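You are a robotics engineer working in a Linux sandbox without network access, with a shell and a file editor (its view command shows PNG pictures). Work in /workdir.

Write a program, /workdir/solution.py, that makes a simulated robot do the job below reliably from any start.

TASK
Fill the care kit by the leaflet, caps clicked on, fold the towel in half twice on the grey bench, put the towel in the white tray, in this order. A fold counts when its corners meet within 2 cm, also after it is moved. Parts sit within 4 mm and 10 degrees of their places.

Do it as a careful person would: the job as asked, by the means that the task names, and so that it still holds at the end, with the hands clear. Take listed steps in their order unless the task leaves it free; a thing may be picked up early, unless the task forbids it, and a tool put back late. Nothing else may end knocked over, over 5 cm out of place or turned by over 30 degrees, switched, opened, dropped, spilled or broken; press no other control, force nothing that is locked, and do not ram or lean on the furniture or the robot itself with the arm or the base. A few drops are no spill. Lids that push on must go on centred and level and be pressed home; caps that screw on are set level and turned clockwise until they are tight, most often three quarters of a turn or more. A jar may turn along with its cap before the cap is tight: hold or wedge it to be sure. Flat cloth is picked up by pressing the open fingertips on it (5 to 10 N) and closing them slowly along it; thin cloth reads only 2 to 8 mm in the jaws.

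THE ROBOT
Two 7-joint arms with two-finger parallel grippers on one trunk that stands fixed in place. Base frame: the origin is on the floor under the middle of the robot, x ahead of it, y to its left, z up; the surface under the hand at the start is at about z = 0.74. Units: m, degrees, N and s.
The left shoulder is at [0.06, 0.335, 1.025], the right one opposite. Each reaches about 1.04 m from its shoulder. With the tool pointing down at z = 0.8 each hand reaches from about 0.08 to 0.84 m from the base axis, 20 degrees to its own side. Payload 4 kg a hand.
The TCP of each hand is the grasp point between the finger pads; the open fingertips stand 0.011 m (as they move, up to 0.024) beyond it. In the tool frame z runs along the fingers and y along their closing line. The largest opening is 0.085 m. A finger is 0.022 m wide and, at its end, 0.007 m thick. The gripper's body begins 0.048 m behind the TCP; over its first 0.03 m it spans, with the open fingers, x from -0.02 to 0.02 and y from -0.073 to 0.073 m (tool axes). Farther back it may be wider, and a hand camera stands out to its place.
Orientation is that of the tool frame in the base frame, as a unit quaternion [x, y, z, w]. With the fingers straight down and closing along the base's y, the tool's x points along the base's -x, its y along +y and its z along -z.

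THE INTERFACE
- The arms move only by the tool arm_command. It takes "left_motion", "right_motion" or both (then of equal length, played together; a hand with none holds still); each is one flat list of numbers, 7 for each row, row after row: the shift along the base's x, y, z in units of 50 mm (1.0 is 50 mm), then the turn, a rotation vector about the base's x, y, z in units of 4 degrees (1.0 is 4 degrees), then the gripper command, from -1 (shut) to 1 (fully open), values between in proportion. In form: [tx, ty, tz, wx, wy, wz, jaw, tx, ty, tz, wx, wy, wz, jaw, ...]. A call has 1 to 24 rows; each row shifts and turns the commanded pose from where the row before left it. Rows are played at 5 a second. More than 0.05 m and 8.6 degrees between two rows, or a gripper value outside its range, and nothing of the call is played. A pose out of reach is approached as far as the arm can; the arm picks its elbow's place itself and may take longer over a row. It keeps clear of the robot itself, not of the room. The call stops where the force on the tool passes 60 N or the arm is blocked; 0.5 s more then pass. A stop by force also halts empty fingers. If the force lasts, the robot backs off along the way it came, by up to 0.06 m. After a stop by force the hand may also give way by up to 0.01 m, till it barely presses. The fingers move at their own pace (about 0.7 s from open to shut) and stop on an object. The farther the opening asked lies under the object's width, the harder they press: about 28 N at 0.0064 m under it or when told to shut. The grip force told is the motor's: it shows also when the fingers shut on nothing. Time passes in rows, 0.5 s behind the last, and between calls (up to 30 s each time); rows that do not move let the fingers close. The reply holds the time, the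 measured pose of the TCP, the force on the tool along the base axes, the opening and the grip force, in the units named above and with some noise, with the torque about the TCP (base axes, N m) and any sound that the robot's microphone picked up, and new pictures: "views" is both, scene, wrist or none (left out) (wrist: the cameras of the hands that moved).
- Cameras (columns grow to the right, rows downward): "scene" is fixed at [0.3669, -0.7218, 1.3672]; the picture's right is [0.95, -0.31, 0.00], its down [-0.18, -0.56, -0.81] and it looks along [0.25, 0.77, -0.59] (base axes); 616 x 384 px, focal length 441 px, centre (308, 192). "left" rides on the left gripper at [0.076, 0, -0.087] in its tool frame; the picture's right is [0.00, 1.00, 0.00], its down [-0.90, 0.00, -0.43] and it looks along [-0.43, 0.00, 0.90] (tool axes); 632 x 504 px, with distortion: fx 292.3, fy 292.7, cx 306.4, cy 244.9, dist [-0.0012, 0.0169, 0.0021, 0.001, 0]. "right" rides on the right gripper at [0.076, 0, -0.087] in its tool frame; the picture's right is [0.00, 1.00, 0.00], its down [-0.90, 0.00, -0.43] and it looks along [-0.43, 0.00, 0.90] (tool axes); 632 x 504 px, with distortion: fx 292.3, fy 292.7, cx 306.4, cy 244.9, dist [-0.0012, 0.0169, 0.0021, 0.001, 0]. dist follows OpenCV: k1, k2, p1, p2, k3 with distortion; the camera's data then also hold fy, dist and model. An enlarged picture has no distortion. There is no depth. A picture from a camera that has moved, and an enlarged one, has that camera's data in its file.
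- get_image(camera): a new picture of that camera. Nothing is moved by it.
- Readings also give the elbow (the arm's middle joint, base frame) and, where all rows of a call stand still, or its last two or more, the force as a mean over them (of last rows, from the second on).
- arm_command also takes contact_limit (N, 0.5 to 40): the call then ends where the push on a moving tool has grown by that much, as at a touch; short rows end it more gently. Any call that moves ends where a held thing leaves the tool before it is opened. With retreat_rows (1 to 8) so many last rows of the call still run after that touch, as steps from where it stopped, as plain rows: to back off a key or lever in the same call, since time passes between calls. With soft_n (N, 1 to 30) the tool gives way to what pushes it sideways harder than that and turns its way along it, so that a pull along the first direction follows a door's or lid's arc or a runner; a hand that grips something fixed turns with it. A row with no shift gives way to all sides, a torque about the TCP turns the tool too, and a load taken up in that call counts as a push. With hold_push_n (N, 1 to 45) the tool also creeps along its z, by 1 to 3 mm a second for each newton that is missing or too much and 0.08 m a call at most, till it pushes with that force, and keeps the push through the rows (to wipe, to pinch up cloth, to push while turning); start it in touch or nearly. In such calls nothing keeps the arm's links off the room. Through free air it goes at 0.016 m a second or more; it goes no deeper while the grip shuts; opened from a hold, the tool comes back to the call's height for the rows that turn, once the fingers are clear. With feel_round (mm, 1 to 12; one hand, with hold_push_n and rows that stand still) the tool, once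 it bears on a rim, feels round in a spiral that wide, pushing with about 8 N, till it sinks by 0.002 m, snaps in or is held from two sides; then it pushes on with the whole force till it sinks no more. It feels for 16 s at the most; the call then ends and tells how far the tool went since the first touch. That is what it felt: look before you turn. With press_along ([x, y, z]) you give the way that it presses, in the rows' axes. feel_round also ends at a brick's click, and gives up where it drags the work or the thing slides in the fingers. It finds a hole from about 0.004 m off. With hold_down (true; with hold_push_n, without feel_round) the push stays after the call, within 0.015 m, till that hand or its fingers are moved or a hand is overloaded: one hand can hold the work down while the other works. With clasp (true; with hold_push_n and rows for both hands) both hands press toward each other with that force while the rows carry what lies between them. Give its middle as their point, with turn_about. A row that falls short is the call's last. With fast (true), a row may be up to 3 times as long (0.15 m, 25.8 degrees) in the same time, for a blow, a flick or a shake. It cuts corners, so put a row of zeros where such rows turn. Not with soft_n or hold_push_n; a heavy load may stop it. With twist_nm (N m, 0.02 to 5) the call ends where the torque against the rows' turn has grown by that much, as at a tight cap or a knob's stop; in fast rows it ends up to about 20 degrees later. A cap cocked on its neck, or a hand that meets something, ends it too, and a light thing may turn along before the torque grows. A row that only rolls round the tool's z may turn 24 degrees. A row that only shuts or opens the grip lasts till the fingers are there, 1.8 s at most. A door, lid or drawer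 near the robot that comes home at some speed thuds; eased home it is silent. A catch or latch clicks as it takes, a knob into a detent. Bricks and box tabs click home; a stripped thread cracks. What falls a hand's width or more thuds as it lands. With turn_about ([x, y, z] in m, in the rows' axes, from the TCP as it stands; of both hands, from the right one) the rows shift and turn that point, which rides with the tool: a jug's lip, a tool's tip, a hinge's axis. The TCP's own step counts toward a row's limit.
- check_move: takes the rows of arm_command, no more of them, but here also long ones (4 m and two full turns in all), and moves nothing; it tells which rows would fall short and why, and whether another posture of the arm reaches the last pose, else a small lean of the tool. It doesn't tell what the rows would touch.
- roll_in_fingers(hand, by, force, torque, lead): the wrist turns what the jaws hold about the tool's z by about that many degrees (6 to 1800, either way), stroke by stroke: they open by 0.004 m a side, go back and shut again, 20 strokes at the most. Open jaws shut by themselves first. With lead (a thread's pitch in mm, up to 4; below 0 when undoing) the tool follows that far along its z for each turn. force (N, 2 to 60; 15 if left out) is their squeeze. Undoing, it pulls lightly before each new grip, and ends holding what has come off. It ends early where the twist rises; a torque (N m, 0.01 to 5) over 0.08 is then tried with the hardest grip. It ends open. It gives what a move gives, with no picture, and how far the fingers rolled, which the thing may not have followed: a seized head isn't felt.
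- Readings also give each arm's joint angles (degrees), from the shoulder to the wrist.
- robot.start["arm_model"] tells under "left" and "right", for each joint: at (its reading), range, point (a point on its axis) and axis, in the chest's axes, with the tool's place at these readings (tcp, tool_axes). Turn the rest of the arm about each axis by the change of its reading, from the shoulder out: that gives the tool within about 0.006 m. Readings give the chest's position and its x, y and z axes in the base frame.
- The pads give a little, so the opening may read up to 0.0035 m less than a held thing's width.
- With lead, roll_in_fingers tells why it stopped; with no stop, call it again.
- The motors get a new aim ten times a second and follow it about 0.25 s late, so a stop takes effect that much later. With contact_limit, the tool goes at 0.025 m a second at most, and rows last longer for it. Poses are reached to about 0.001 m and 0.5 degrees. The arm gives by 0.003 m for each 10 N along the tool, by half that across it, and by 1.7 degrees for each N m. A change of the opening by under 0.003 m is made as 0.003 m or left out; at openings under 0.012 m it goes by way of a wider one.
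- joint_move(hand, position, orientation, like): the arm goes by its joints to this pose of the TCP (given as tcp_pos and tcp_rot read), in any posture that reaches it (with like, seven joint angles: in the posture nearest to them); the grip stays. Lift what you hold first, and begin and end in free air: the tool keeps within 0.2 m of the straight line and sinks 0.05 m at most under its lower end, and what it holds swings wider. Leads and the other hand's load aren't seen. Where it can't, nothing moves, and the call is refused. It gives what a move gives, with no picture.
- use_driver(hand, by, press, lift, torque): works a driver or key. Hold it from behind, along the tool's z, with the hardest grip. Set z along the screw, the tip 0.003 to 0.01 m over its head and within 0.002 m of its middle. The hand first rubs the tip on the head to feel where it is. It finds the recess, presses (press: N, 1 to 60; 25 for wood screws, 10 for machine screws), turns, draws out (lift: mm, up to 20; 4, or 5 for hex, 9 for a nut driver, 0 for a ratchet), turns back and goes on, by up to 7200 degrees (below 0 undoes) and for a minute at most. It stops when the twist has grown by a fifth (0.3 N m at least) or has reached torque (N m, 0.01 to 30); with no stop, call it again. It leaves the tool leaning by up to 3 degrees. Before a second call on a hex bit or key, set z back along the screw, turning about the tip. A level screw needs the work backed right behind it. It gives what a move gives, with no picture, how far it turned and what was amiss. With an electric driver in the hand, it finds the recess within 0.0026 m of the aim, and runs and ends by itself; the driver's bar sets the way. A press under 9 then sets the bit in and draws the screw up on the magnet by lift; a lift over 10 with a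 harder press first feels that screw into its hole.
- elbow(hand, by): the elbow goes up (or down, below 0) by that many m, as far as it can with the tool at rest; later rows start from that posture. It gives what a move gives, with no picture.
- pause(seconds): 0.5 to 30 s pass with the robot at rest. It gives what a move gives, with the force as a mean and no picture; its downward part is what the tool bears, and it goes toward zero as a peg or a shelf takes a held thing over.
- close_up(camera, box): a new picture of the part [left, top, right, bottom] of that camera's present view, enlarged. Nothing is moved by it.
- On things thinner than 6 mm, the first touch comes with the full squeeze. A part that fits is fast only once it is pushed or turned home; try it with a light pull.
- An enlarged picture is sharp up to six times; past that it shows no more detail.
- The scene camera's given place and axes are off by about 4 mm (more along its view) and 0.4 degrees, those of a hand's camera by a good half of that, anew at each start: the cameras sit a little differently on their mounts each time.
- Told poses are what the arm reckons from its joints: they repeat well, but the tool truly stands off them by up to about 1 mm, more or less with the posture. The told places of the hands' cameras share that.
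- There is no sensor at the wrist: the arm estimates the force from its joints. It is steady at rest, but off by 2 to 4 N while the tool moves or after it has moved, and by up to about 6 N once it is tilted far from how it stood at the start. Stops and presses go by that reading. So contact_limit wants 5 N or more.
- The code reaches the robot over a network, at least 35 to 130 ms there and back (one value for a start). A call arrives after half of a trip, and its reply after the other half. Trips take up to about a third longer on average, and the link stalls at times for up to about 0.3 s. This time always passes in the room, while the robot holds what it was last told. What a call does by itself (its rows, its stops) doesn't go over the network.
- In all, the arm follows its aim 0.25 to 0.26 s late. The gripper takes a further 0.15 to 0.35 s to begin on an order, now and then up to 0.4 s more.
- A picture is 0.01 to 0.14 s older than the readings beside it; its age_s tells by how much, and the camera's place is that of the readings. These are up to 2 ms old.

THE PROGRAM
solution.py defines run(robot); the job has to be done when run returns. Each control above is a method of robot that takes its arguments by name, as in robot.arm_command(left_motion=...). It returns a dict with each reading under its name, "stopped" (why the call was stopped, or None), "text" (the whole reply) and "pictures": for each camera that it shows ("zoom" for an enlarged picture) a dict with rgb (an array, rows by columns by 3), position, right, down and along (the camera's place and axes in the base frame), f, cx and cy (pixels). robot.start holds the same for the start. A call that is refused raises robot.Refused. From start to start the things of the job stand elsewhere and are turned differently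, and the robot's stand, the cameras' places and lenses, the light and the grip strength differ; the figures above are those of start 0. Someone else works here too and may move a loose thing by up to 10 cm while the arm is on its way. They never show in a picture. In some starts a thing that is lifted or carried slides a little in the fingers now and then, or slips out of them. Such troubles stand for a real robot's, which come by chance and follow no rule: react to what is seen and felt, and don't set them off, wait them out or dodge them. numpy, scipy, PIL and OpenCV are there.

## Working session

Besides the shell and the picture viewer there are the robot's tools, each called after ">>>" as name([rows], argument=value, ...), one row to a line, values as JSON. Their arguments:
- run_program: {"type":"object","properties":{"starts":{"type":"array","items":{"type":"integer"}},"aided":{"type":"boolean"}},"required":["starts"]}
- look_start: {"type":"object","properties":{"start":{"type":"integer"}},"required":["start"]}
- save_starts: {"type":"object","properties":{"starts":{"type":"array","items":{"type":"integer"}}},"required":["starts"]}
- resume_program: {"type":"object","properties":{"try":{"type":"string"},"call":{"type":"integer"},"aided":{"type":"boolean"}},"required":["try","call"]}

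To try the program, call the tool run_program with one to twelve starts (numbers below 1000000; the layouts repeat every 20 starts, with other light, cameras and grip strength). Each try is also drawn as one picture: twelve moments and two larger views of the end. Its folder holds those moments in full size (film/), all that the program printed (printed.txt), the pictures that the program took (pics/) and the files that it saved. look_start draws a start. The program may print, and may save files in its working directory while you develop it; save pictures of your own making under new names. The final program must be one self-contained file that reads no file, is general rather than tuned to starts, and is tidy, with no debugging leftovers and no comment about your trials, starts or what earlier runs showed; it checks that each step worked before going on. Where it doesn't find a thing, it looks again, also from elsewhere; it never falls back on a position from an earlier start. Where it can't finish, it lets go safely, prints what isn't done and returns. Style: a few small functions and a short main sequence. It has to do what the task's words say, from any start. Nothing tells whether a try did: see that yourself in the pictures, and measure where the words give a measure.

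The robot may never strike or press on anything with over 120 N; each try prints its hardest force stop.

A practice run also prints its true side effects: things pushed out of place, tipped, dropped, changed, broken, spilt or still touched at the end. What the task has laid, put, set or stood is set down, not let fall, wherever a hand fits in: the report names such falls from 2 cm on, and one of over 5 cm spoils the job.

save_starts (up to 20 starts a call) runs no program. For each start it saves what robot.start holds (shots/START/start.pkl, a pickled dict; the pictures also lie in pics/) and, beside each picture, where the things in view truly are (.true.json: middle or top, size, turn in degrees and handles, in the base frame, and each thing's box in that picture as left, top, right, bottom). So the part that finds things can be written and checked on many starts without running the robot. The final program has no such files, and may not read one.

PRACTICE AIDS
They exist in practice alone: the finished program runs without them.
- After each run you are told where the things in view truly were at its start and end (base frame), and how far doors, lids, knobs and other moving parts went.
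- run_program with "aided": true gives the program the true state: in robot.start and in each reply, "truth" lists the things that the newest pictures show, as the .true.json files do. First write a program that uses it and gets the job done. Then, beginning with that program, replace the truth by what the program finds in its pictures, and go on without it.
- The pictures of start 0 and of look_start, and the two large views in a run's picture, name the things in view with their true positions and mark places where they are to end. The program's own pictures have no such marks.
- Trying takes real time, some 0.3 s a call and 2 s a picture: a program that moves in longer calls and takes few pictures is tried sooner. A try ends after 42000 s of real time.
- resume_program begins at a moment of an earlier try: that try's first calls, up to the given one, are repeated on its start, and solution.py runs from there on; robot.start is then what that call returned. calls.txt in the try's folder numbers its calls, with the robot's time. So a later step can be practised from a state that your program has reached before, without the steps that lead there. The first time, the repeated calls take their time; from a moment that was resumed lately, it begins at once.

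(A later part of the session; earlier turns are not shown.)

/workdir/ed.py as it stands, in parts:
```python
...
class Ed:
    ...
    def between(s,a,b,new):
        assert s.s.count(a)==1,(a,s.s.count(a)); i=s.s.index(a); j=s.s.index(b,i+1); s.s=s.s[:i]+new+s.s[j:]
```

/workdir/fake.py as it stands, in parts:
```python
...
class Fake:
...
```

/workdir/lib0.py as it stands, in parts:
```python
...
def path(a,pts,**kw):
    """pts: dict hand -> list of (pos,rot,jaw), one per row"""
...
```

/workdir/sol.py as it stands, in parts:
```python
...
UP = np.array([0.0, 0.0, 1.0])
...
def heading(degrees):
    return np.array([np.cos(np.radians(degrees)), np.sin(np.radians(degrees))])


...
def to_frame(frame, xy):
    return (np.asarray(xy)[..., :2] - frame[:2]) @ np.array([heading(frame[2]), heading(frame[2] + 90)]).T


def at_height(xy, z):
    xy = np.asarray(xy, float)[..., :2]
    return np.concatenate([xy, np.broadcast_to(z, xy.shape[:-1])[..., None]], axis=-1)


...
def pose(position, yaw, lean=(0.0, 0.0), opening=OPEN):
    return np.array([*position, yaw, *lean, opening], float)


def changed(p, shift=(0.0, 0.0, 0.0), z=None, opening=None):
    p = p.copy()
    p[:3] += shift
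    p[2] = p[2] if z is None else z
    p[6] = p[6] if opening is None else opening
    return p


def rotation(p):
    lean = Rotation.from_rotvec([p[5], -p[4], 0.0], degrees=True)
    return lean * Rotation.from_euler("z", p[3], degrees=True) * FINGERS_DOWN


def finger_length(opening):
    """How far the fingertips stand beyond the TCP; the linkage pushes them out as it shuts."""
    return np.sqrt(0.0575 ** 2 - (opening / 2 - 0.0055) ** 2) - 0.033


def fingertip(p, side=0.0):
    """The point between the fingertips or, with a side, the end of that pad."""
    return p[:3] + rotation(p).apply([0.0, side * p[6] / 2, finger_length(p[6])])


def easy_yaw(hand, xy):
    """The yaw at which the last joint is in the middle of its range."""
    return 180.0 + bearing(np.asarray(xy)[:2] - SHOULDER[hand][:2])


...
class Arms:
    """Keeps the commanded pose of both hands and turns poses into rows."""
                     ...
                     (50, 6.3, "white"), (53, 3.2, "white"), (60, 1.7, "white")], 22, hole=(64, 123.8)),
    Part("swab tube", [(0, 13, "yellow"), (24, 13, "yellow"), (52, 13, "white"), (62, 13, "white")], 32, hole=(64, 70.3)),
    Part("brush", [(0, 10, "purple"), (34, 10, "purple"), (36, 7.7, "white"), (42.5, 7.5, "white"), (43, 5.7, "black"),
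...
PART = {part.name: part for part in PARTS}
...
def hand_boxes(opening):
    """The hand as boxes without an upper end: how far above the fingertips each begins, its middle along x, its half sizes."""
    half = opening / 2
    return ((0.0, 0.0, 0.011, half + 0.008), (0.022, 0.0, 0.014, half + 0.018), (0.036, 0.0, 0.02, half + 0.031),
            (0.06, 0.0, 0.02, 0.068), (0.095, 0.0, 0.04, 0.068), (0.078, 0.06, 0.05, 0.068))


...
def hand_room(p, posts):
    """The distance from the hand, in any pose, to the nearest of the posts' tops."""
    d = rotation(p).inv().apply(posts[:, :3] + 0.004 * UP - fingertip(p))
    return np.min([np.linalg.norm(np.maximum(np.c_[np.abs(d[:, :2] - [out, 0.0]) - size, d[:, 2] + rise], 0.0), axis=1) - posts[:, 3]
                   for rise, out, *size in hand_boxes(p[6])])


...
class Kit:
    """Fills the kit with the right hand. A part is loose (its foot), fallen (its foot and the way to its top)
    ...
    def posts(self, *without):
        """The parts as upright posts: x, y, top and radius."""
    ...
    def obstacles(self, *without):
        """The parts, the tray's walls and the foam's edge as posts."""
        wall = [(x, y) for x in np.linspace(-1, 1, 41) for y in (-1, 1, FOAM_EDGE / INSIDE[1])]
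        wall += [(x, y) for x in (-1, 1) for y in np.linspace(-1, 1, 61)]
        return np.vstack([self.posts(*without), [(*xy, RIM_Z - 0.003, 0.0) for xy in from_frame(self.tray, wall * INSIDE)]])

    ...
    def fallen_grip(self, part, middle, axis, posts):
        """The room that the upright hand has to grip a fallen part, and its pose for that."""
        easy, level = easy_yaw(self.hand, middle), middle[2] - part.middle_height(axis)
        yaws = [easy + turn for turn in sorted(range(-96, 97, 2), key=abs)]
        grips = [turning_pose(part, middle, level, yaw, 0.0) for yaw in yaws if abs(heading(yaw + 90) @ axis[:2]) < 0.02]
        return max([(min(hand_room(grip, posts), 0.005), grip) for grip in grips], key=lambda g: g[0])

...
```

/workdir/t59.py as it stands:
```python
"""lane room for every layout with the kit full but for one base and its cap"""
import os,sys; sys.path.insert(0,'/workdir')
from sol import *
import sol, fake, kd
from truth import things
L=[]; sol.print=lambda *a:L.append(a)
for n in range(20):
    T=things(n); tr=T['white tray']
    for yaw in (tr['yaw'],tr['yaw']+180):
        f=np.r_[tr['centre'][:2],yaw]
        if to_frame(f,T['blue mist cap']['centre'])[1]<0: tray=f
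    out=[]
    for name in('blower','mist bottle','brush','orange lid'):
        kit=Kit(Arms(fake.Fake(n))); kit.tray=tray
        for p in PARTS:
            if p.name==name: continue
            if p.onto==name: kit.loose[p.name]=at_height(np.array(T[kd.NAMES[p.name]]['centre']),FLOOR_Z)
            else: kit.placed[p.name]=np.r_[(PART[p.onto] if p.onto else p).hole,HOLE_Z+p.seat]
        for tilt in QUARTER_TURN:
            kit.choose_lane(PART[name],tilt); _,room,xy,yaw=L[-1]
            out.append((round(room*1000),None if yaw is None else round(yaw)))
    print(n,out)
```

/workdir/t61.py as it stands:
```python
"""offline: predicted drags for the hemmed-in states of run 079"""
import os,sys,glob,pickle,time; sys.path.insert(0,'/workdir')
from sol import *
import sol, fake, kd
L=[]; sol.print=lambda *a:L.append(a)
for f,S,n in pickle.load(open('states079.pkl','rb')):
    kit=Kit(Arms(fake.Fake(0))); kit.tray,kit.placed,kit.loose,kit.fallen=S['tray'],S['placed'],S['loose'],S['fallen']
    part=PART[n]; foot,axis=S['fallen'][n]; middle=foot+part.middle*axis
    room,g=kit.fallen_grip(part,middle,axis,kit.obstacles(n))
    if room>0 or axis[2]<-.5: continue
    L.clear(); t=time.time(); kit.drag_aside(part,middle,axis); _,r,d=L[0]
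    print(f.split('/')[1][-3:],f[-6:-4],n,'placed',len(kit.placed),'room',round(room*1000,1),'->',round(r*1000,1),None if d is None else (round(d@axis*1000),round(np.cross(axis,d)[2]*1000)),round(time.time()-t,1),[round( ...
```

```bash
cd /workdir && python3 - <<'EOF'
from ed import Ed
with Ed('src/b_kit.py') as e:
    e.between('''    return np.min([np.linalg.norm(np.maximum(np.c_[np.abs(d[:, :2]''','''

def lying_room''','''    beyond = np.array([np.c_[np.abs(d[:, :2] - [out, 0.0]) - size, d[:, 2] + rise] for rise, out, *size in hand_boxes(p[6])])
    return np.min(np.linalg.norm(np.maximum(beyond, 0.0), axis=-1) + np.minimum(beyond.max(axis=-1), 0.0) - posts[:, 3])
''')
EOF
./build.sh; python3 t61.py | awk '{print}' | grep -E "^(357|359|360|367 13|364 13|365 08)"; cat > /tmp/t.py <<'EOF'
import sys; sys.path.insert(0,'/workdir')
from sol import *
import sol,fake,pickle
for f,S,n in pickle.load(open('/workdir/states079.pkl','rb')):
    if '357/survey_15' in f or ('360/survey_27' in f and n=='swab tube'):
        kit=Kit(Arms(fake.Fake(0))); kit.tray,kit.placed,kit.loose,kit.fallen=S['tray'],S['placed'],S['loose'],S['fallen']
        part=PART[n]; foot,axis=S['fallen'][n]; middle=foot+part.middle*axis; posts=kit.obstacles(n)
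        top=pose(middle+(part.width/2+finger_length(0))*UP,easy_yaw('right',middle),opening=0.)
        print(f,S['tray'],axis,{k:(to_frame(kit.tray,v[0])*1000).round() for k,v in kit.fallen.items()})
        for way in(np.cross(axis,UP),np.cross(UP,axis)):
            for far in(0,.008,.016,.024):
                print(way.round(1),far,round(lying_room(part,middle+far*way,axis,posts),4),round(kit.fallen_grip(part,middle+far*way,axis,posts)[0],4),[round(1000*hand_room(changed(top+t*np.eye(7)[3],-far/2*way),posts)) for t in range(-90,91,15)])
EOF
python3 /tmp/t.py
```

```text
357 01 swab tube placed 3 room -19.3 -> 4.5 (48, 0) 0.2 [1.5, 0.0, 0.0, 0.0, 0.0]
357 02 swab tube placed 4 room -9.4 -> -0.8 (0, -48) 0.2 [1.5, -0.5, 0.0, 0.0, 0.0]
357 03 swab tube placed 7 room -12.9 -> -5.9 (-48, 0) 0.2 [1.5, -0.5]
357 04 swab tube placed 7 room -13.2 -> -6.2 (-48, 0) 0.2 [1.5, 0.0]
357 15 swab tube placed 9 room -15.4 -> -8.2 (-48, 0) 0.2 [1.5]
359 03 blue cap placed 6 room -17.3 -> -11.6 (0, -32) 0.2 [-0.5, inf, 1.5]
359 04 blower placed 6 room -5.7 -> -5.7 (0, -32) 0.1 [1.5, inf, 1.5]
359 05 blower placed 6 room -10.2 -> -12.6 (0, -16) 0.0 [1.5, inf, 1.5]
359 07 blue cap placed 6 room -7.1 -> 0.6 (0, -16) 0.2 [1.5, inf, 1.5]
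359 10 blue cap placed 6 room -17.4 -> -11.3 (0, -32) 0.2 [-0.5, inf, 1.5]
359 18 blower placed 6 room -5.7 -> -4.7 (0, -48) 0.1 [1.5, inf, 1.5]
360 03 swab tube placed 1 room -8.5 -> 4.8 (0, 32) 0.1 [-0.5, inf, 1.5, 0.0, inf, 0.0]
360 04 mist bottle placed 2 room -2.1 -> 4.9 (-8, 0) 0.1 [1.5, inf, 1.5, inf, 0.0, 0.0]
360 05 purple cap placed 2 room -9.1 -> -8.7 (0, 16) 0.1 [1.5, inf, 1.5, inf, 1.5, 0.0]
360 06 mist bottle placed 3 room -2.3 -> 4.9 (-8, 0) 0.1 [1.5, inf, 1.5, inf, 1.5]
360 06 swab tube placed 3 room -8.2 -> 4.8 (0, 32) 0.1 [1.5, inf, 1.5, inf, 1.5]
360 06 purple cap placed 3 room -9.0 -> -8.4 (0, 16) 0.1 [1.5, inf, 1.5, inf, 1.5]
360 13 purple cap placed 3 room -10.0 -> -6.7 (0, -48) 0.1 [1.5, inf, 1.5, inf, 1.5]
360 15 mist bottle placed 3 room -1.2 -> 4.9 (-8, 0) 0.2 [1.5, inf, 1.5, 0.0, 1.5]
360 17 purple cap placed 3 room -8.4 -> -5.1 (0, -16) 0.1 [1.5, inf, 1.5, 0.0, 1.5]
360 18 purple cap placed 3 room -3.1 -> -3.4 (0, -16) 0.1 [1.5, inf, 1.5, 0.0, 1.5]
360 19 swab tube placed 4 room -8.7 -> -4.4 (-48, 0) 0.1 [1.5, inf, 1.5, 1.5, -0.5]
360 24 purple cap placed 5 room -3.5 -> -3.9 (0, -32) 0.1 [-0.5, inf, 1.5, 1.5]
360 27 swab tube placed 7 room -8.6 -> -3.2 (-48, 0) 0.1 [0.0, 1.5, 1.5]
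360 27 purple cap placed 7 room -2.9 -> -3.7 (0, -16) 0.1 [0.0, 1.5, 1.5]
360 28 purple cap placed 7 room -5.5 -> -7.1 (0, -16) 0.1 [0.0, 1.5, 1.5]
364 13 dropper placed 4 room -7.7 -> -5.0 (0, -16) 0.1 [-0.5, 1.5, -0.5, -0.5]
365 08 dropper placed 6 room -22.9 -> 0.0 None 0.2 [1.5, -0.5]
367 13 blue cap placed 8 room -22.1 -> 0.0 None 0.1 [1.5, 1.5]
runs/079_start357/survey_15.pkl [ 0.55130452 -0.32330677 31.50079648] [-8.66025404e-01 -5.00000000e-01  1.31838984e-16] {'swab tube': array([28., 26.])}
[-0.5  0.9  0. ] 0 0.0023 -0.0154 [6, 8, 8, 8, 8, 1, -4, 0, 2, 1, -3, -1, 3]
[-0.5  0.9  0. ] 0.008 -0.0056 -0.0234 [10, 11, 11, 10, 10, 4, 0, 4, 6, 4, 0, 3, 3]
[-0.5  0.9  0. ] 0.016 -0.0121 -0.0256 [13, 14, 14, 13, 13, 7, 4, 8, 8, 8, 4, 5, 3]
[-0.5  0.9  0. ] 0.024 -0.0055 -0.0259 [16, 17, 18, 17, 16, 10, 8, 8, 8, 8, 8, 7, 3]
[ 0.5 -0.9  0. ] 0 0.0023 -0.0154 [6, 8, 8, 8, 8, 1, -4, 0, 2, 1, -3, -1, 3]
[ 0.5 -0.9  0. ] 0.008 0.0103 -0.0093 [3, 7, 7, 7, 4, -1, -8, -4, -2, -3, -7, -4, 3]
[ 0.5 -0.9  0. ] 0.016 0.0183 -0.0093 [-1, 3, 5, 4, 1, -4, -11, -8, -6, -7, -10, -7, -1]
[ 0.5 -0.9  0. ] 0.024 0.0263 -0.0093 [-4, -1, 1, 0, -2, -7, -13, -12, -10, -11, -13, -10, -4]
runs/079_start360/survey_27.pkl [  0.56363311  -0.21846911 167.38799155] [-3.42020143e-01 -9.39692621e-01  1.94289029e-16] {'swab tube': array([ 78., -44.]), 'purple cap': array([43., 18.])}
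[-0.9  0.3  0. ] 0 -0.0039 -0.0086 [8, 8, 8, 8, 9, 8, 8, 8, 8, 9, 11, 9, 8]
[-0.9  0.3  0. ] 0.008 -0.0076 -0.0097 [11, 7, 10, 11, 12, 10, 10, 10, 11, 12, 14, 12, 11]
[-0.9  0.3  0. ] 0.016 -0.0114 -0.0097 [14, 6, 12, 14, 15, 7, 13, 13, 14, 15, 17, 15, 14]
[-0.9  0.3  0. ] 0.024 -0.0079 -0.0097 [13, 5, 9, 14, 12, 6, 14, 13, 13, 14, 16, 15, 13]
[ 0.9 -0.3  0. ] 0 -0.0039 -0.0086 [8, 8, 8, 8, 9, 8, 8, 8, 8, 9, 11, 9, 8]
[ 0.9 -0.3  0. ] 0.008 -0.0106 -0.0011 [7, 7, 7, 7, 7, 7, 7, 7, 7, 7, 8, 7, 7]
[ 0.9 -0.3  0. ] 0.016 -0.0147 0.005 [7, 7, 7, 7, 7, 7, 7, 7, 7, 7, 7, 7, 7]
[ 0.9 -0.3  0. ] 0.024 -0.0158 0.005 [7, 7, 7, 7, 7, 7, 7, 7, 7, 7, 7, 7, 7]
```

```bash
cd /workdir && python3 - <<'EOF'
from ed import Ed
with Ed('src/b_kit.py') as e:
    e.between('def hand_room(','''

def lying_room''','''def hand_room(p, posts):
    """The distance from the hand, in any pose, to the nearest rim of the posts' tops; below zero where they meet."""
    wide = posts[posts[:, 3] > 0]
    rims = wide[:, None, :3] + wide[:, None, 3:] * at_height(heading(np.arange(0, 360, 36)).T, 0.0)
    d = (np.vstack([posts[:, :3], *rims]) + 0.003 * UP - fingertip(p)) @ rotation(p).as_matrix()
    beyond = np.array([np.c_[np.abs(d[:, :2] - [out, 0.0]) - size, d[:, 2] + rise] for rise, out, *size in hand_boxes(p[6])])
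    return np.min(np.linalg.norm(np.maximum(beyond, 0.0), axis=-1) + np.minimum(beyond.max(axis=-1), 0.0))
''')
EOF
./build.sh; python3 t61.py | cut -c1-90; time python3 t59.py
```

```text
356 01 dropper placed 2 room -17.9 -> 0.0 None 0.3 [1.5, 0.0, 0.0, 0.0, 0.0]
356 02 brush placed 3 room -2.4 -> 4.8 (-16, 0) 0.2 [-0.5, 1.5, 0.0, 0.0]
356 04 brush placed 6 room -2.7 -> 4.8 (-16, 0) 0.2 [0.0, 1.5]
357 01 swab tube placed 3 room -7.5 -> 4.5 (48, 0) 0.5 [1.5, 0.0, 0.0, 0.0, 0.0]
357 02 swab tube placed 4 room -8.0 -> 4.8 (0, -48) 0.5 [1.5, -0.5, 0.0, 0.0, 0.0]
357 03 swab tube placed 7 room -12.7 -> 1.5 (0, 32) 0.5 [1.5, -0.5]
357 04 swab tube placed 7 room -13.0 -> 1.5 (0, 32) 0.5 [1.5, 0.0]
357 15 swab tube placed 9 room -14.6 -> 1.4 (0, 48) 0.5 [1.5]
358 02 mist bottle placed 3 room -0.3 -> 4.8 (16, 0) 0.3 [1.5, inf, inf, 0.0]
359 04 blower placed 6 room -4.7 -> -4.8 (0, 16) 0.3 [1.5, inf, -0.5]
359 05 blower placed 6 room -6.3 -> -8.2 (0, -16) 0.1 [1.5, inf, -0.5]
359 10 blue cap placed 6 room -0.4 -> 4.2 (-40, 0) 0.5 [-0.5, inf, 1.5]
359 18 blower placed 6 room -4.7 -> -4.5 (0, -48) 0.2 [1.5, inf, -0.5]
360 03 swab tube placed 1 room -8.5 -> 4.8 (0, 32) 0.2 [-0.5, inf, 1.5, 0.0, inf, 0.0]
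360 05 purple cap placed 2 room -9.1 -> -3.8 (0, 16) 0.3 [-0.5, inf, 1.5, inf, 1.5, 0.0]
360 06 swab tube placed 3 room -8.2 -> 4.8 (0, 32) 0.3 [-0.5, inf, 1.5, inf, 1.5]
360 06 purple cap placed 3 room -9.0 -> -3.8 (0, 16) 0.2 [-0.5, inf, 1.5, inf, 1.5]
360 13 purple cap placed 3 room -10.0 -> -5.8 (0, -48) 0.2 [-0.5, inf, 1.5, inf, 1.5]
360 17 purple cap placed 3 room -3.8 -> -4.3 (0, -16) 0.3 [-0.5, inf, 1.5, 0.0, 1.5]
360 18 purple cap placed 3 room -2.3 -> -2.6 (0, -16) 0.3 [-0.5, inf, 1.5, 0.0, 1.5]
360 19 swab tube placed 4 room -8.7 -> -4.4 (-48, 0) 0.3 [-0.5, inf, 1.5, 1.5, -0.5]
360 24 purple cap placed 5 room -2.7 -> -3.2 (0, -16) 0.3 [-0.5, inf, 1.5, 1.5]
360 27 swab tube placed 7 room -8.6 -> -3.2 (-48, 0) 0.3 [0.0, 1.5, 1.5]
360 27 purple cap placed 7 room -2.1 -> -2.2 (0, -16) 0.3 [0.0, 1.5, 1.5]
360 28 purple cap placed 7 room -3.2 -> -7.1 (0, -16) 0.2 [0.0, 1.5, 1.5]
361 01 blower placed 1 room -8.7 -> 4.7 (0, -48) 0.2 [1.5, -0.5, 0.0, 0.0, 0.0, 0.0]
361 02 blower placed 2 room -8.7 -> -7.6 (0, -16) 0.1 [1.5, -0.5, 1.5, 0.0, 0.0]
361 02 brush placed 2 room -4.5 -> 4.7 (-32, 0) 0.3 [1.5, -0.5, 1.5, 0.0, 0.0]
361 03 blower placed 3 room -8.7 -> 0.3 (-16, 0) 0.1 [1.5, -0.5, 1.5, 1.5, 0.0]
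361 03 brush placed 3 room -3.5 -> 4.8 (-16, 0) 0.3 [1.5, -0.5, 1.5, 1.5, 0.0]
361 05 blower placed 3 room -8.7 -> -1.5 (-16, 0) 0.1 [1.5, -0.5, 1.5, 1.5, 0.0]
362 01 dropper placed 2 room -1.6 -> 4.9 (-8, 0) 0.2 [1.5, -0.5, 0.0, 0.0, 0.0]
362 02 dropper placed 3 room -5.7 -> 4.8 (0, 32) 0.2 [1.5, -0.5, 0.0, 0.0, 0.0]
362 06 dropper placed 6 room -4.9 -> 4.8 (0, 32) 0.4 [1.5, 0.0]
363 04 swab tube placed 0 room -15.3 -> -16.0 (0, -16) 0.1 [-0.5, inf, 0.0, 1.5, 0.0, inf]
363 15 blue cap placed 7 room -1.4 -> 4.9 (0, 16) 0.3 [inf, 1.5]
364 01 blower placed 1 room -7.0 -> 2.0 (-24, 0) 0.2 [1.5, 1.5, 0.0, 0.0, 0.0, -0.5]
364 01 dropper placed 1 room -9.6 -> -9.2 (16, 0) 0.3 [1.5, 1.5, 0.0, 0.0, 0.0, -0.5]
364 03 dropper placed 3 room -9.7 -> -9.1 (32, 0) 0.3 [-0.5, 1.5, -0.5, 0.0, -0.5]
364 07 green cap placed 4 room -9.3 -> 0.0 None 0.3 [-0.5, -0.5, -0.5, -0.5]
364 13 dropper placed 4 room -7.7 -> -0.4 (0, -16) 0.2 [-0.5, 1.5, -0.5, -0.5]
365 01 dropper placed 2 room -0.4 -> 4.9 (8, 0) 0.3 [1.5, inf, 0.0, 0.0, 0.0]
365 03 dropper placed 3 room -0.3 -> 4.9 (8, 0) 0.2 [1.5, inf, 1.5, 0.0, 0.0]
365 03 grease pot placed 3 room -10.5 -> 4.8 (16, 0) 0.5 [1.5, inf, 1.5, 0.0, 0.0]
365 06 dropper placed 5 room -10.1 -> 0.0 None 0.4 [1.5, 0.0, 1.5]
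365 08 dropper placed 6 room -9.7 -> 0.0 None 0.4 [1.5, -0.5]
367 02 blower placed 7 room -3.5 -> 4.8 (-16, 0) 0.2 [1.5, -0.5, 1.5]
367 02 blue cap placed 7 room -11.3 -> -4.1 (-48, 0) 0.3 [1.5, -0.5, 1.5]
367 13 blue cap placed 8 room -11.4 -> -9.5 (32, 0) 0.2 [1.5, 1.5]
368 02 dropper placed 1 room -15.7 -> 0.0 None 0.3 [0.0, 1.5, -0.5, 0.0, 1.5, 0.0]
368 02 grease pot placed 1 room -2.1 -> 4.8 (-16, 0) 0.4 [0.0, 1.5, -0.5, 0.0, 1.5, 0.0]
368 03 brush placed 1 room -1.3 -> 3.8 (0, 16) 0.1 [0.0, 1.5, -0.5, 1.5, 0.0, 0.0]
368 05 brush placed 4 room -1.6 -> 3.8 (0, 16) 0.1 [-0.5, -0.5, 1.5, -0.5]
368 08 brush placed 7 room -0.3 -> 4.9 (0, 16) 0.2 [1.5, -0.5]
0 [(12, 196), (12, 177), (12, 176), (11, 169), (12, 176), (10, 169), (12, 176), (11, 144)]
1 [(12, 164), (10, 261), (12, 145), (10, 234), (11, 116), (2, 206), (12, 170), (11, 234)]
2 [(12, 192), (11, 160), (12, 182), (11, 142), (11, 229), (5, 130), (12, 187), (11, 142)]
3 [(12, 158), (11, 208), (12, 161), (11, 208), (12, 166), (9, 200), (12, 163), (11, 129)]
4 [(12, 167), (11, 116), (12, 167), (9, 249), (12, 173), (7, 128), (12, 168), (11, 217)]
5 [(12, 164), (10, 225), (12, 164), (11, 94), (12, 172), (10, 255), (12, 169), (11, 103)]
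6 [(12, 184), (12, 210), (12, 183), (11, 210), (12, 187), (12, 168), (12, 185), (12, 164)]
7 [(11, 117), (11, 242), (11, 107), (10, 77), (11, 107), (11, 244), (11, 233), (11, 224)]
8 [(12, 144), (11, 220), (12, 145), (10, 220), (12, 159), (2, 256), (12, 152), (11, 220)]
9 [(12, 208), (11, 177), (12, 208), (8, 175), (12, 225), (6, 175), (12, 194), (10, 118)]
10 [(12, 141), (11, 194), (12, 144), (10, 237), (12, 131), (11, 196), (12, 140), (11, 205)]
11 [(12, 178), (11, 124), (12, 178), (11, 124), (12, 178), (4, 227), (12, 178), (10, 94)]
12 [(11, 218), (11, 252), (11, 236), (11, 234), (11, 228), (11, 101), (12, 176), (11, 234)]
13 [(11, 133), (11, 227), (11, 123), (11, 126), (11, 115), (11, 106), (12, 172), (11, 126)]
14 [(12, 198), (10, 127), (12, 217), (7, 117), (11, 224), (3, 238), (12, 192), (10, 107)]
15 [(12, 191), (10, 104), (12, 191), (10, 141), (12, 186), (2, 88), (12, 191), (11, 121)]
16 [(12, 198), (11, 131), (12, 194), (11, 224), (12, 198), (3, 73), (12, 198), (11, 226)]
17 [(12, 170), (11, 203), (12, 174), (10, 252), (12, 189), (11, 220), (12, 189), (11, 207)]
18 [(12, 179), (11, 217), (12, 178), (11, 217), (12, 176), (6, 140), (12, 182), (11, 148)]
19 [(12, 163), (11, 241), (12, 163), (10, 213), (12, 168), (5, 125), (12, 167), (11, 123)]
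real	6m31.363s
user	6m21.695s
sys	0m0.226s
```

```bash
cd /workdir && cat src/c_towel.py
```

```text
# ---------------------------------------------------------------- the towel

TOWEL_SIDE = 0.297
PLY = 0.0012
PRESS = 9.0
BITE = 0.044
TILT, FLAT = 45.0, 72.0
AHEAD, DEPTH = 0.024, 0.022
FLAPS = {"clean": 0.07, "creased": 0.082, "missed": 0.092}
CLEAR_OF_EDGE = ((0.05, 0.09, 40), (0.065, 0.03, FLAT), (0.055, -0.04, 90))
WEDGE = ((0.004, -0.04, 100), (0.004, -0.024, 100), (0.011, -0.014, 100), (0.011, -0.006, 100), (0.003, 0.0, 100), (0.003, 0.001, FLAT))
SHORT_WEDGE = ((0.004, -0.04, 100), (0.004, -0.016, 100), (0.006, -0.008, 100), (0.003, 0.0, 100), (0.003, 0.009, 80), (-0.007, 0.009, FLAT))
PEEL = ((0.04, 0.03, 40), (0.12, 0.04, 0), (0.25, 0.042, -35), (0.63, 0.042, -40),
        (0.8, 0.038, -40), (0.95, 0.03, -40), (1.0, 0.018, -40), (1.0, 0.014, -40))
LIFT = ((0.0, 0.02, FLAT, 0), (0.1, 0.08, 45, 0), (0.35, 0.17, 12, 15), (0.6, 0.23, -4, 50), (1.0, 0.25, -10, 90))
LAY = ((1.0, 1.8, 1.0), (1.0, 1.0, 1.0), (0.7, 0.8, 0.85), (0.4, 0.58, 0.55), (0.15, 0.3, 0.2), (0.0, 0.0, 0.0))
SWERVE = {0: -4.0, 90: 4.0, -90: -2.0}
LAY_TILTS = ((48, 45), (45, 37), (43, 29), (41, 21), (42, 45), (36, 42))
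OUT_OF_TRAY = (0.045, 0.01, 9.0)
STACK_GRIP = (0.015, 0.032)
THICKNESS = {1: (0.0011, 0.0025), 2: (0.0021, 0.006), 4: (0.0034, 0.008)}
X, Y = np.eye(2)

# How the left hand takes so many layers over the bench's left edge: how far from their corner,
# with what overhang in each try, and with the towel at what angle.
EdgeGrip = collections.namedtuple("EdgeGrip", "layers ahead overhangs angle")
CLEAN = EdgeGrip(1, 0.031, (0.027, 0.017, 0.027), 0.0)
CREASED = EdgeGrip(1, 0.03, (0.017, 0.027, 0.014), 0.0)
STRIP = EdgeGrip(2, 0.058, (0.027, 0.031, 0.035), 0.0)
SQUARE = EdgeGrip(4, 0.049, (0.031, 0.031, 0.031), -8.0)


class Spoilt(Exception):
    """The towel is not held or does not lie as it should."""


def bench_edges(corner, camera):
    """The bench's front and left edges, from the corner where they meet; from outside, its side would confuse."""
    x, y = to_frame(corner, camera)
    run = np.linspace(0.01, 0.4, 60)
    return [(0, -s, BENCH_Z, 1, 0) for s in run[:60 if x > 0 else 1]] + [(s, 0, BENCH_Z, 0, -1) for s in run[:60 if y < 0 else 1]]


def find_bench(picture):
    """The bench's front left corner as a frame, or None."""
    plan = Plan((0.4, 0.3), 0.45, 0.004, BENCH_Z)
    red, _, blue = np.moveaxis(plan.draw(picture, balanced(picture), 1e-3), -1, 0)
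    grey = np.clip((blue - 0.45) / 0.25, 0, 1) * np.clip((1.15 - red / blue) / 0.1, 0, 1)
    clear = ndimage.minimum_filter(in_view(picture, project(picture, plan.points)), 7)
    front, left = [clear * sign * ndimage.gaussian_filter(grey, 1.0, order=order) for sign, order in ((1, (1, 0)), (-1, (0, 1)))]
    strength = np.minimum(ndimage.uniform_filter1d(front, 31, axis=1, origin=15), ndimage.uniform_filter1d(left, 31, axis=0, origin=-15))
    return np.r_[plan.place(np.unravel_index(strength.argmax(), strength.shape)), 0.0] if strength.max() > 0.15 else None


def warmth(picture, white=None):
    rgb = balanced(picture, white)
    return np.log(rgb[..., 0] / rgb[..., 2])


def sight_ends(picture):
    """Where the lines of sight of an enlarged picture meet the level of the bench."""
    v, u = np.indices(picture["rgb"].shape[:2])[..., None] + 0.5
    sight = picture["f"] * picture["along"] + (u - picture["cx"]) * picture["right"] + (v - picture["cy"]) * picture["down"]
    return picture["position"] + sight * (BENCH_Z - picture["position"][2]) / np.minimum(sight[..., 2:], -1.0)


def lowest_point(picture, mask, place, reach):
    """The lowest pixel of a picture's mask within reach of a place, or None."""
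    scale = picture["f"] / np.linalg.norm(place - picture["position"])
    labels = ndimage.label(mask, np.ones((3, 3)))[0]
    pixels = np.argwhere((labels > 0) & (np.bincount(labels.ravel())[labels] > 300))[:, ::-1] + 0.5
    pixels = pixels[np.linalg.norm(pixels - project(picture, place), axis=1) < reach * scale]
    if not len(pixels):
        return None
    return pixels[pixels[:, 1] > pixels[:, 1].max() - 0.001 * scale].mean(axis=0) + [0.0, 0.001 * scale]


def outline(plan, mask):
    """The outline of the largest patch, counter-clockwise, one point a millimetre, and its area."""
    contours, _ = cv2.findContours((mask > 0.5).astype(np.uint8), cv2.RETR_EXTERNAL, cv2.CHAIN_APPROX_NONE)
    if not contours:
        return None, 0.0
    points = plan.place(max(contours, key=cv2.contourArea)[:, 0, ::-1])
    area = 0.5 * np.sum(points[:, 0] * np.roll(points[:, 1], -1) - points[:, 1] * np.roll(points[:, 0], -1))
    points = ndimage.gaussian_filter1d(points[::1 if area > 0 else -1], 1.5, axis=0, mode="wrap")
    points = np.vstack([points, points[:1]])
    run = np.r_[0, np.cumsum(np.linalg.norm(np.diff(points, axis=0), axis=1))]
    even = np.arange(0, max(run[-1], 0.002), 0.001)
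    return np.stack([np.interp(even, run, points[:, k]) for k in (0, 1)], axis=1), abs(area)


def line_through(points):
    """A point and the direction of the best line, and the points' scatter about it."""
    middle = points.mean(axis=0)
    direction = np.linalg.svd(points - middle, full_matrices=False)[2][0]
    direction *= np.sign(direction @ (points[-1] - points[0])) or 1.0
    return middle, direction, np.std((points - middle) @ across(direction))


def crossing(p, u, q, v):
    return p + u * ((q - p) @ across(v)) / (u @ across(v))


class Tip:
    """A convex bend of the outline, with how much it looks like a corner of the towel."""

    def __init__(self, points, index):
        self.index = index
        before = line_through(stretch_of(points, index - 45, 40))
        after = line_through(stretch_of(points, index + 6, 40))
        self.angle = 180.0 - wrap(bearing(after[1]) - bearing(before[1]))
        self.inward = unit(across(before[1]) + across(after[1]))
        self.place = points[index]
        self.quality = 0.0
        if 50 < self.angle < 135:
            apex = crossing(*before[:2], *after[:2])
            gap = np.linalg.norm(apex - points[index])
            self.quality = np.exp(-0.5 * (((self.angle - 90) / 14) ** 2 + (max(gap - 0.003, 0) / 0.004) ** 2
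                                          + (max(before[2], after[2]) / 0.0015) ** 2))
            if gap < 0.006:
                self.place = apex


def tips(points):
    if points is None or len(points) < 100:
        return []
    ahead, behind = np.roll(points, -16, axis=0) - points, points - np.roll(points, 16, axis=0)
    turn = np.degrees(np.arctan2(behind[:, 0] * ahead[:, 1] - behind[:, 1] * ahead[:, 0], (ahead * behind).sum(axis=1)))
    peaks = (turn == ndimage.maximum_filter1d(turn, 31, mode="wrap")) & (turn > 28)
    return [Tip(points, int(i)) for i in np.flatnonzero(peaks)]


def tip_near(points, place, inward, reach):
    """The outermost tip of an outline near a place, or None."""
    found = [t for t in tips(points) if t.inward @ inward > 0.7 and np.linalg.norm(t.place - place) < reach]
    print("   corner", [((t.place * 1000).round().tolist(), round(t.angle), round(float(t.quality), 2)) for t in found])
    return min(found, key=lambda t: t.place @ inward, default=None)


def stretch_of(points, first, count):
    """So many points of the outline from the first on, backward if the count is negative."""
    return points.take(range(first, first + count, np.sign(count)), axis=0, mode="wrap")


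def bulge(points):
    """How far a stretch of the outline strays from its chord."""
    return np.abs((points - points[0]) @ across(unit(points[-1] - points[0]))).max()


def near_corners(points, area):
    """The near left and near right corners, if a whole edge runs between them and the right side edge is straight; else None.
    Between sharp corners the edge may have a pleat; on a towel that lies flat, the corners may be curled."""
    for right, left in itertools.permutations(tips(points), 2):
        run, span = (right.index - left.index) % len(points), np.linalg.norm(left.place - right.place)
        if area > 0.052 and 66 < right.angle < 100 and right.quality > (0.1 if area > 0.075 else 0.3) \
                and abs(bearing(right.inward) - 45) < 30 and bulge(stretch_of(points, right.index, 110)) < 0.008 \
                and 0.272 - 0.07 * min(left.quality, right.quality) < span < 0.31 and run < 325 \
                and 60 < left.angle < 115 and bulge(stretch_of(points, left.index, run)) < 0.03:
            return [Corner(h, t.place, wrap(bearing(t.inward) + SIDE[h] * 45)) for h, t in zip(HANDS, (left, right))]
    return None


def outermost(points, corner, reach):
    """The point of the outline that lies farthest out at a corner, within reach of it, and how much of the corner is missing there."""
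    axes = np.array([corner.point(1, 0), corner.point(0, 1)]) - corner.place
    near = [] if points is None else points[np.linalg.norm(points - corner.place, axis=1) < reach]
    if not len(near):
        raise Spoilt("a corner is not where it should be")
    place = near[(near @ axes.sum(axis=0)).argmin()]
    local = (points - place) @ axes.T
    edges = [local[(np.abs(local[:, k] - 0.055) < 0.025) & (local[:, 1 - k] < 0.02), 1 - k] for k in (0, 1)]
    return place, -0.707 * sum(np.median(edge) for edge in edges if len(edge))


def edge_points(points, first, last):
    """Two points of an edge that runs from one index of the outline to a later one, as tips."""
    ends = [Tip(points, index % len(points)) for index in (first, last)]
    inward = 0.707 * across(unit(points[ends[1].index] - points[ends[0].index]))
    for end in ends:
        end.place, end.inward, end.quality = points[end.index], inward, 0.0
    return ends


def grips(points, found, combed):
    """Pairs of tips to lift the towel by, each with its worth; from the first to the second the towel is on the left.
    A whole edge is best. A corner's edge brings a whole edge out; once the towel is combed, its nearest tip is a corner.
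    Edges are taken well away from their corners, which a pinch would crease. A heap is taken by its longest, sharpest lobes."""
    middle, area = points.mean(axis=0), cv2.contourArea(points.astype(np.float32))
    for a in found:
        for b in found:
            run, span = (b.index - a.index) % len(points), np.linalg.norm(b.place - a.place)
            if 0.25 < span < 0.325 and run < 350 and bulge(stretch_of(points, a.index, run)) < 0.025 and area > 0.05 \
                    and max(abs(a.angle - 90), abs(b.angle - 90)) < 28 and max(a.quality, b.quality) > 0.3:
                yield (3 + a.quality + b.quality - abs(span - TOWEL_SIDE) / 0.04, *edge_points(points, a.index + 55, b.index - 55))
            elif 0.08 < span and run < len(points) / 2:
                lobes = sum(min(np.linalg.norm(t.place - middle), 0.13) - max(t.angle, 45) / 1000 for t in (a, b))
                yield 10 * lobes - 5 * span - 0.6, a, b
        trailing = combed and a.angle < 115 and a.place[0] < points[:, 0].min() + 0.005
        for way in (1, -1) * int(trailing or a.quality > 0.35):
            arm = next((n for n in range(60, 260, 5) if bulge(stretch_of(points, a.index, way * n)) > 0.004 + 3e-5 * n), 260)
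            if arm > 125 or trailing:
                far = np.clip(arm - 15, 130, 230)
                ends = edge_points(points, *sorted(a.index + way * n for n in (min(far - 95, 55), far)))
                yield (1 + 0.5 * max(a.quality, trailing) + arm / 400 + 0.15 * (ends[way > 0].place[1] > a.place[1]), *ends)


def ranked(points, found, combed, creased):
    """The grips with their worth, the best first. The near edge, which was combed last, is the likeliest to be clean.
    The creased side of the towel should not come to the left hand."""
    options = []
    for worth, a, b in grips(points, found, combed):
        for grip in (Grip(a, b, 1.0), Grip(b, a, -1.0)):
            _, angle, _, inward = grip.line()
            bonus = 0.3 * inward[0] * (worth > 1) - 0.3 * max(creased @ heading(angle), 0.0) - 0.02 * abs(angle - 90) / 90
            options += [(worth + bonus, grip)] * int(abs(angle - 90) < 115)
    return sorted(options, key=lambda option: -option[0])


def quad(points):
    """The outline's outermost points toward its four corners: near left, near right, far left, far right."""
    turn = cv2.minAreaRect((points * 1000).astype(np.float32))[2]
    ahead = heading((turn + 45) % 90 - 45)
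    return np.array([points[np.argmax(points @ (x * ahead + y * across(ahead)))] for x in (-1, 1) for y in (1, -1)])


def neat(points, area, length):
    """Whether an outline is that of the towel folded to half its side by this length, with nothing standing out."""
    sides = np.sort(cv2.minAreaRect((points * 1000).astype(np.float32))[1]) / 1000 if area > 0.01 else np.zeros(2)
    print("   neat", (sides * 1000).round().tolist(), round(area, 4), round(area / max(sides.prod(), 1e-6), 3))
    return (np.abs(sides - [TOWEL_SIDE / 2, length] - 0.008) < 0.022).all() and area > 0.82 * sides.prod()


def touch_pose(xy, up, yaw, lean, opening):
    """The pose with the lowest edge of the fingertips up above the bench at xy."""
    p = pose(at_height(xy, BENCH_Z + up), yaw, lean, opening)
    return changed(p, 0.009 * np.sin(np.radians(np.linalg.norm(lean))) * UP - finger_length(opening) * rotation(p).apply(UP))


def level_pose(hand, xy, up, yaw, opening=0.0, lean=(0.0, 0.0)):
    """The touch pose, leant further as the arm's reach needs; open fingertips stay level."""
    away = unit(xy - SHOULDER[hand][:2])
    p = within_reach(hand, touch_pose(xy, up, yaw, lean, opening), heading(yaw) * np.sign(heading(yaw) @ away) if opening else away)
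    return touch_pose(xy, up, yaw, p[4:6], opening)


def pad_pose(corner, layers):
    """The left hand with its open fingertips just inside a near left corner of so many layers: one behind the other,
    or, to turn the folded towel, on both sides of its diagonal."""
    if layers == 4:
        return level_pose("left", corner.point(0.068, 0.074), layers * PLY, 135 + corner.angle, OPEN)
    p = touch_pose(corner.point(0.06, 0.047), layers * PLY, 270 + corner.angle, (0.0, 0.0), OPEN)
    return within_reach("left", p, heading(corner.angle))


def opened(p, opening, side=0.0):
    """The pose with another opening in which that fingertip keeps its place."""
    new = changed(p, opening=opening)
    return changed(new, fingertip(p, side) - fingertip(new, side))


def face_pose(hand, xy, up, angle, opening=0.0, tilt=TILT, roll=0.0, back=0.0):
    """The hand at its own side of the towel, whose side edges run at angle, with the fingers leant inward
    by tilt and backward by back. The end of the lower pad is up above the bench at xy."""
    p = pose(UP, 180 + angle + SIDE[hand] * roll, tilt * heading(angle - SIDE[hand] * 90) - back * heading(angle), opening)
    return changed(p, at_height(xy, BENCH_Z + up) - fingertip(p, -SIDE[hand]))


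def eased(hand, poses_of):
    """The poses that poses_of gives for the least backward lean at which the arm is at ease in them all."""
    options = map(poses_of, sorted(range(-20, 40), key=abs))
    return next((poses for poses in options if all(at_ease(hand, p) for p in poses)), poses_of(0))


def easy_face_pose(hand, xy, up, angle, tilt=TILT, roll=0.0, back=0.0):
    return eased(hand, lambda more: [face_pose(hand, xy, up, angle, 0.0, tilt, roll, back + more)])[0]


class Corner:
    """A near corner of the towel on a hand's side."""

    def __init__(self, hand, place, angle):
        self.hand, self.place, self.angle = hand, place, angle

    def point(self, ahead, inward):
        return self.place + ahead * heading(self.angle) + inward * heading(self.angle - SIDE[self.hand] * 90)


class Grip:
    """A tip for each hand. The towel lies to the right of the line from the right hand to the left one, if the way is 1."""
    inset = {"left": 0.026, "right": 0.026}

    def __init__(self, left, right, way):
        self.ends, self.way = {"left": left, "right": right}, way

    def line(self):
        """Centre, angle and span of two pinches just inside the tips, and the direction into the towel."""
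        left, right = [t.place + self.inset[h] * t.inward for h, t in self.ends.items()]
        return (left + right) / 2, 90 + wrap(bearing(left - right) - 90), np.linalg.norm(left - right), -self.way * across(unit(left - right))
```

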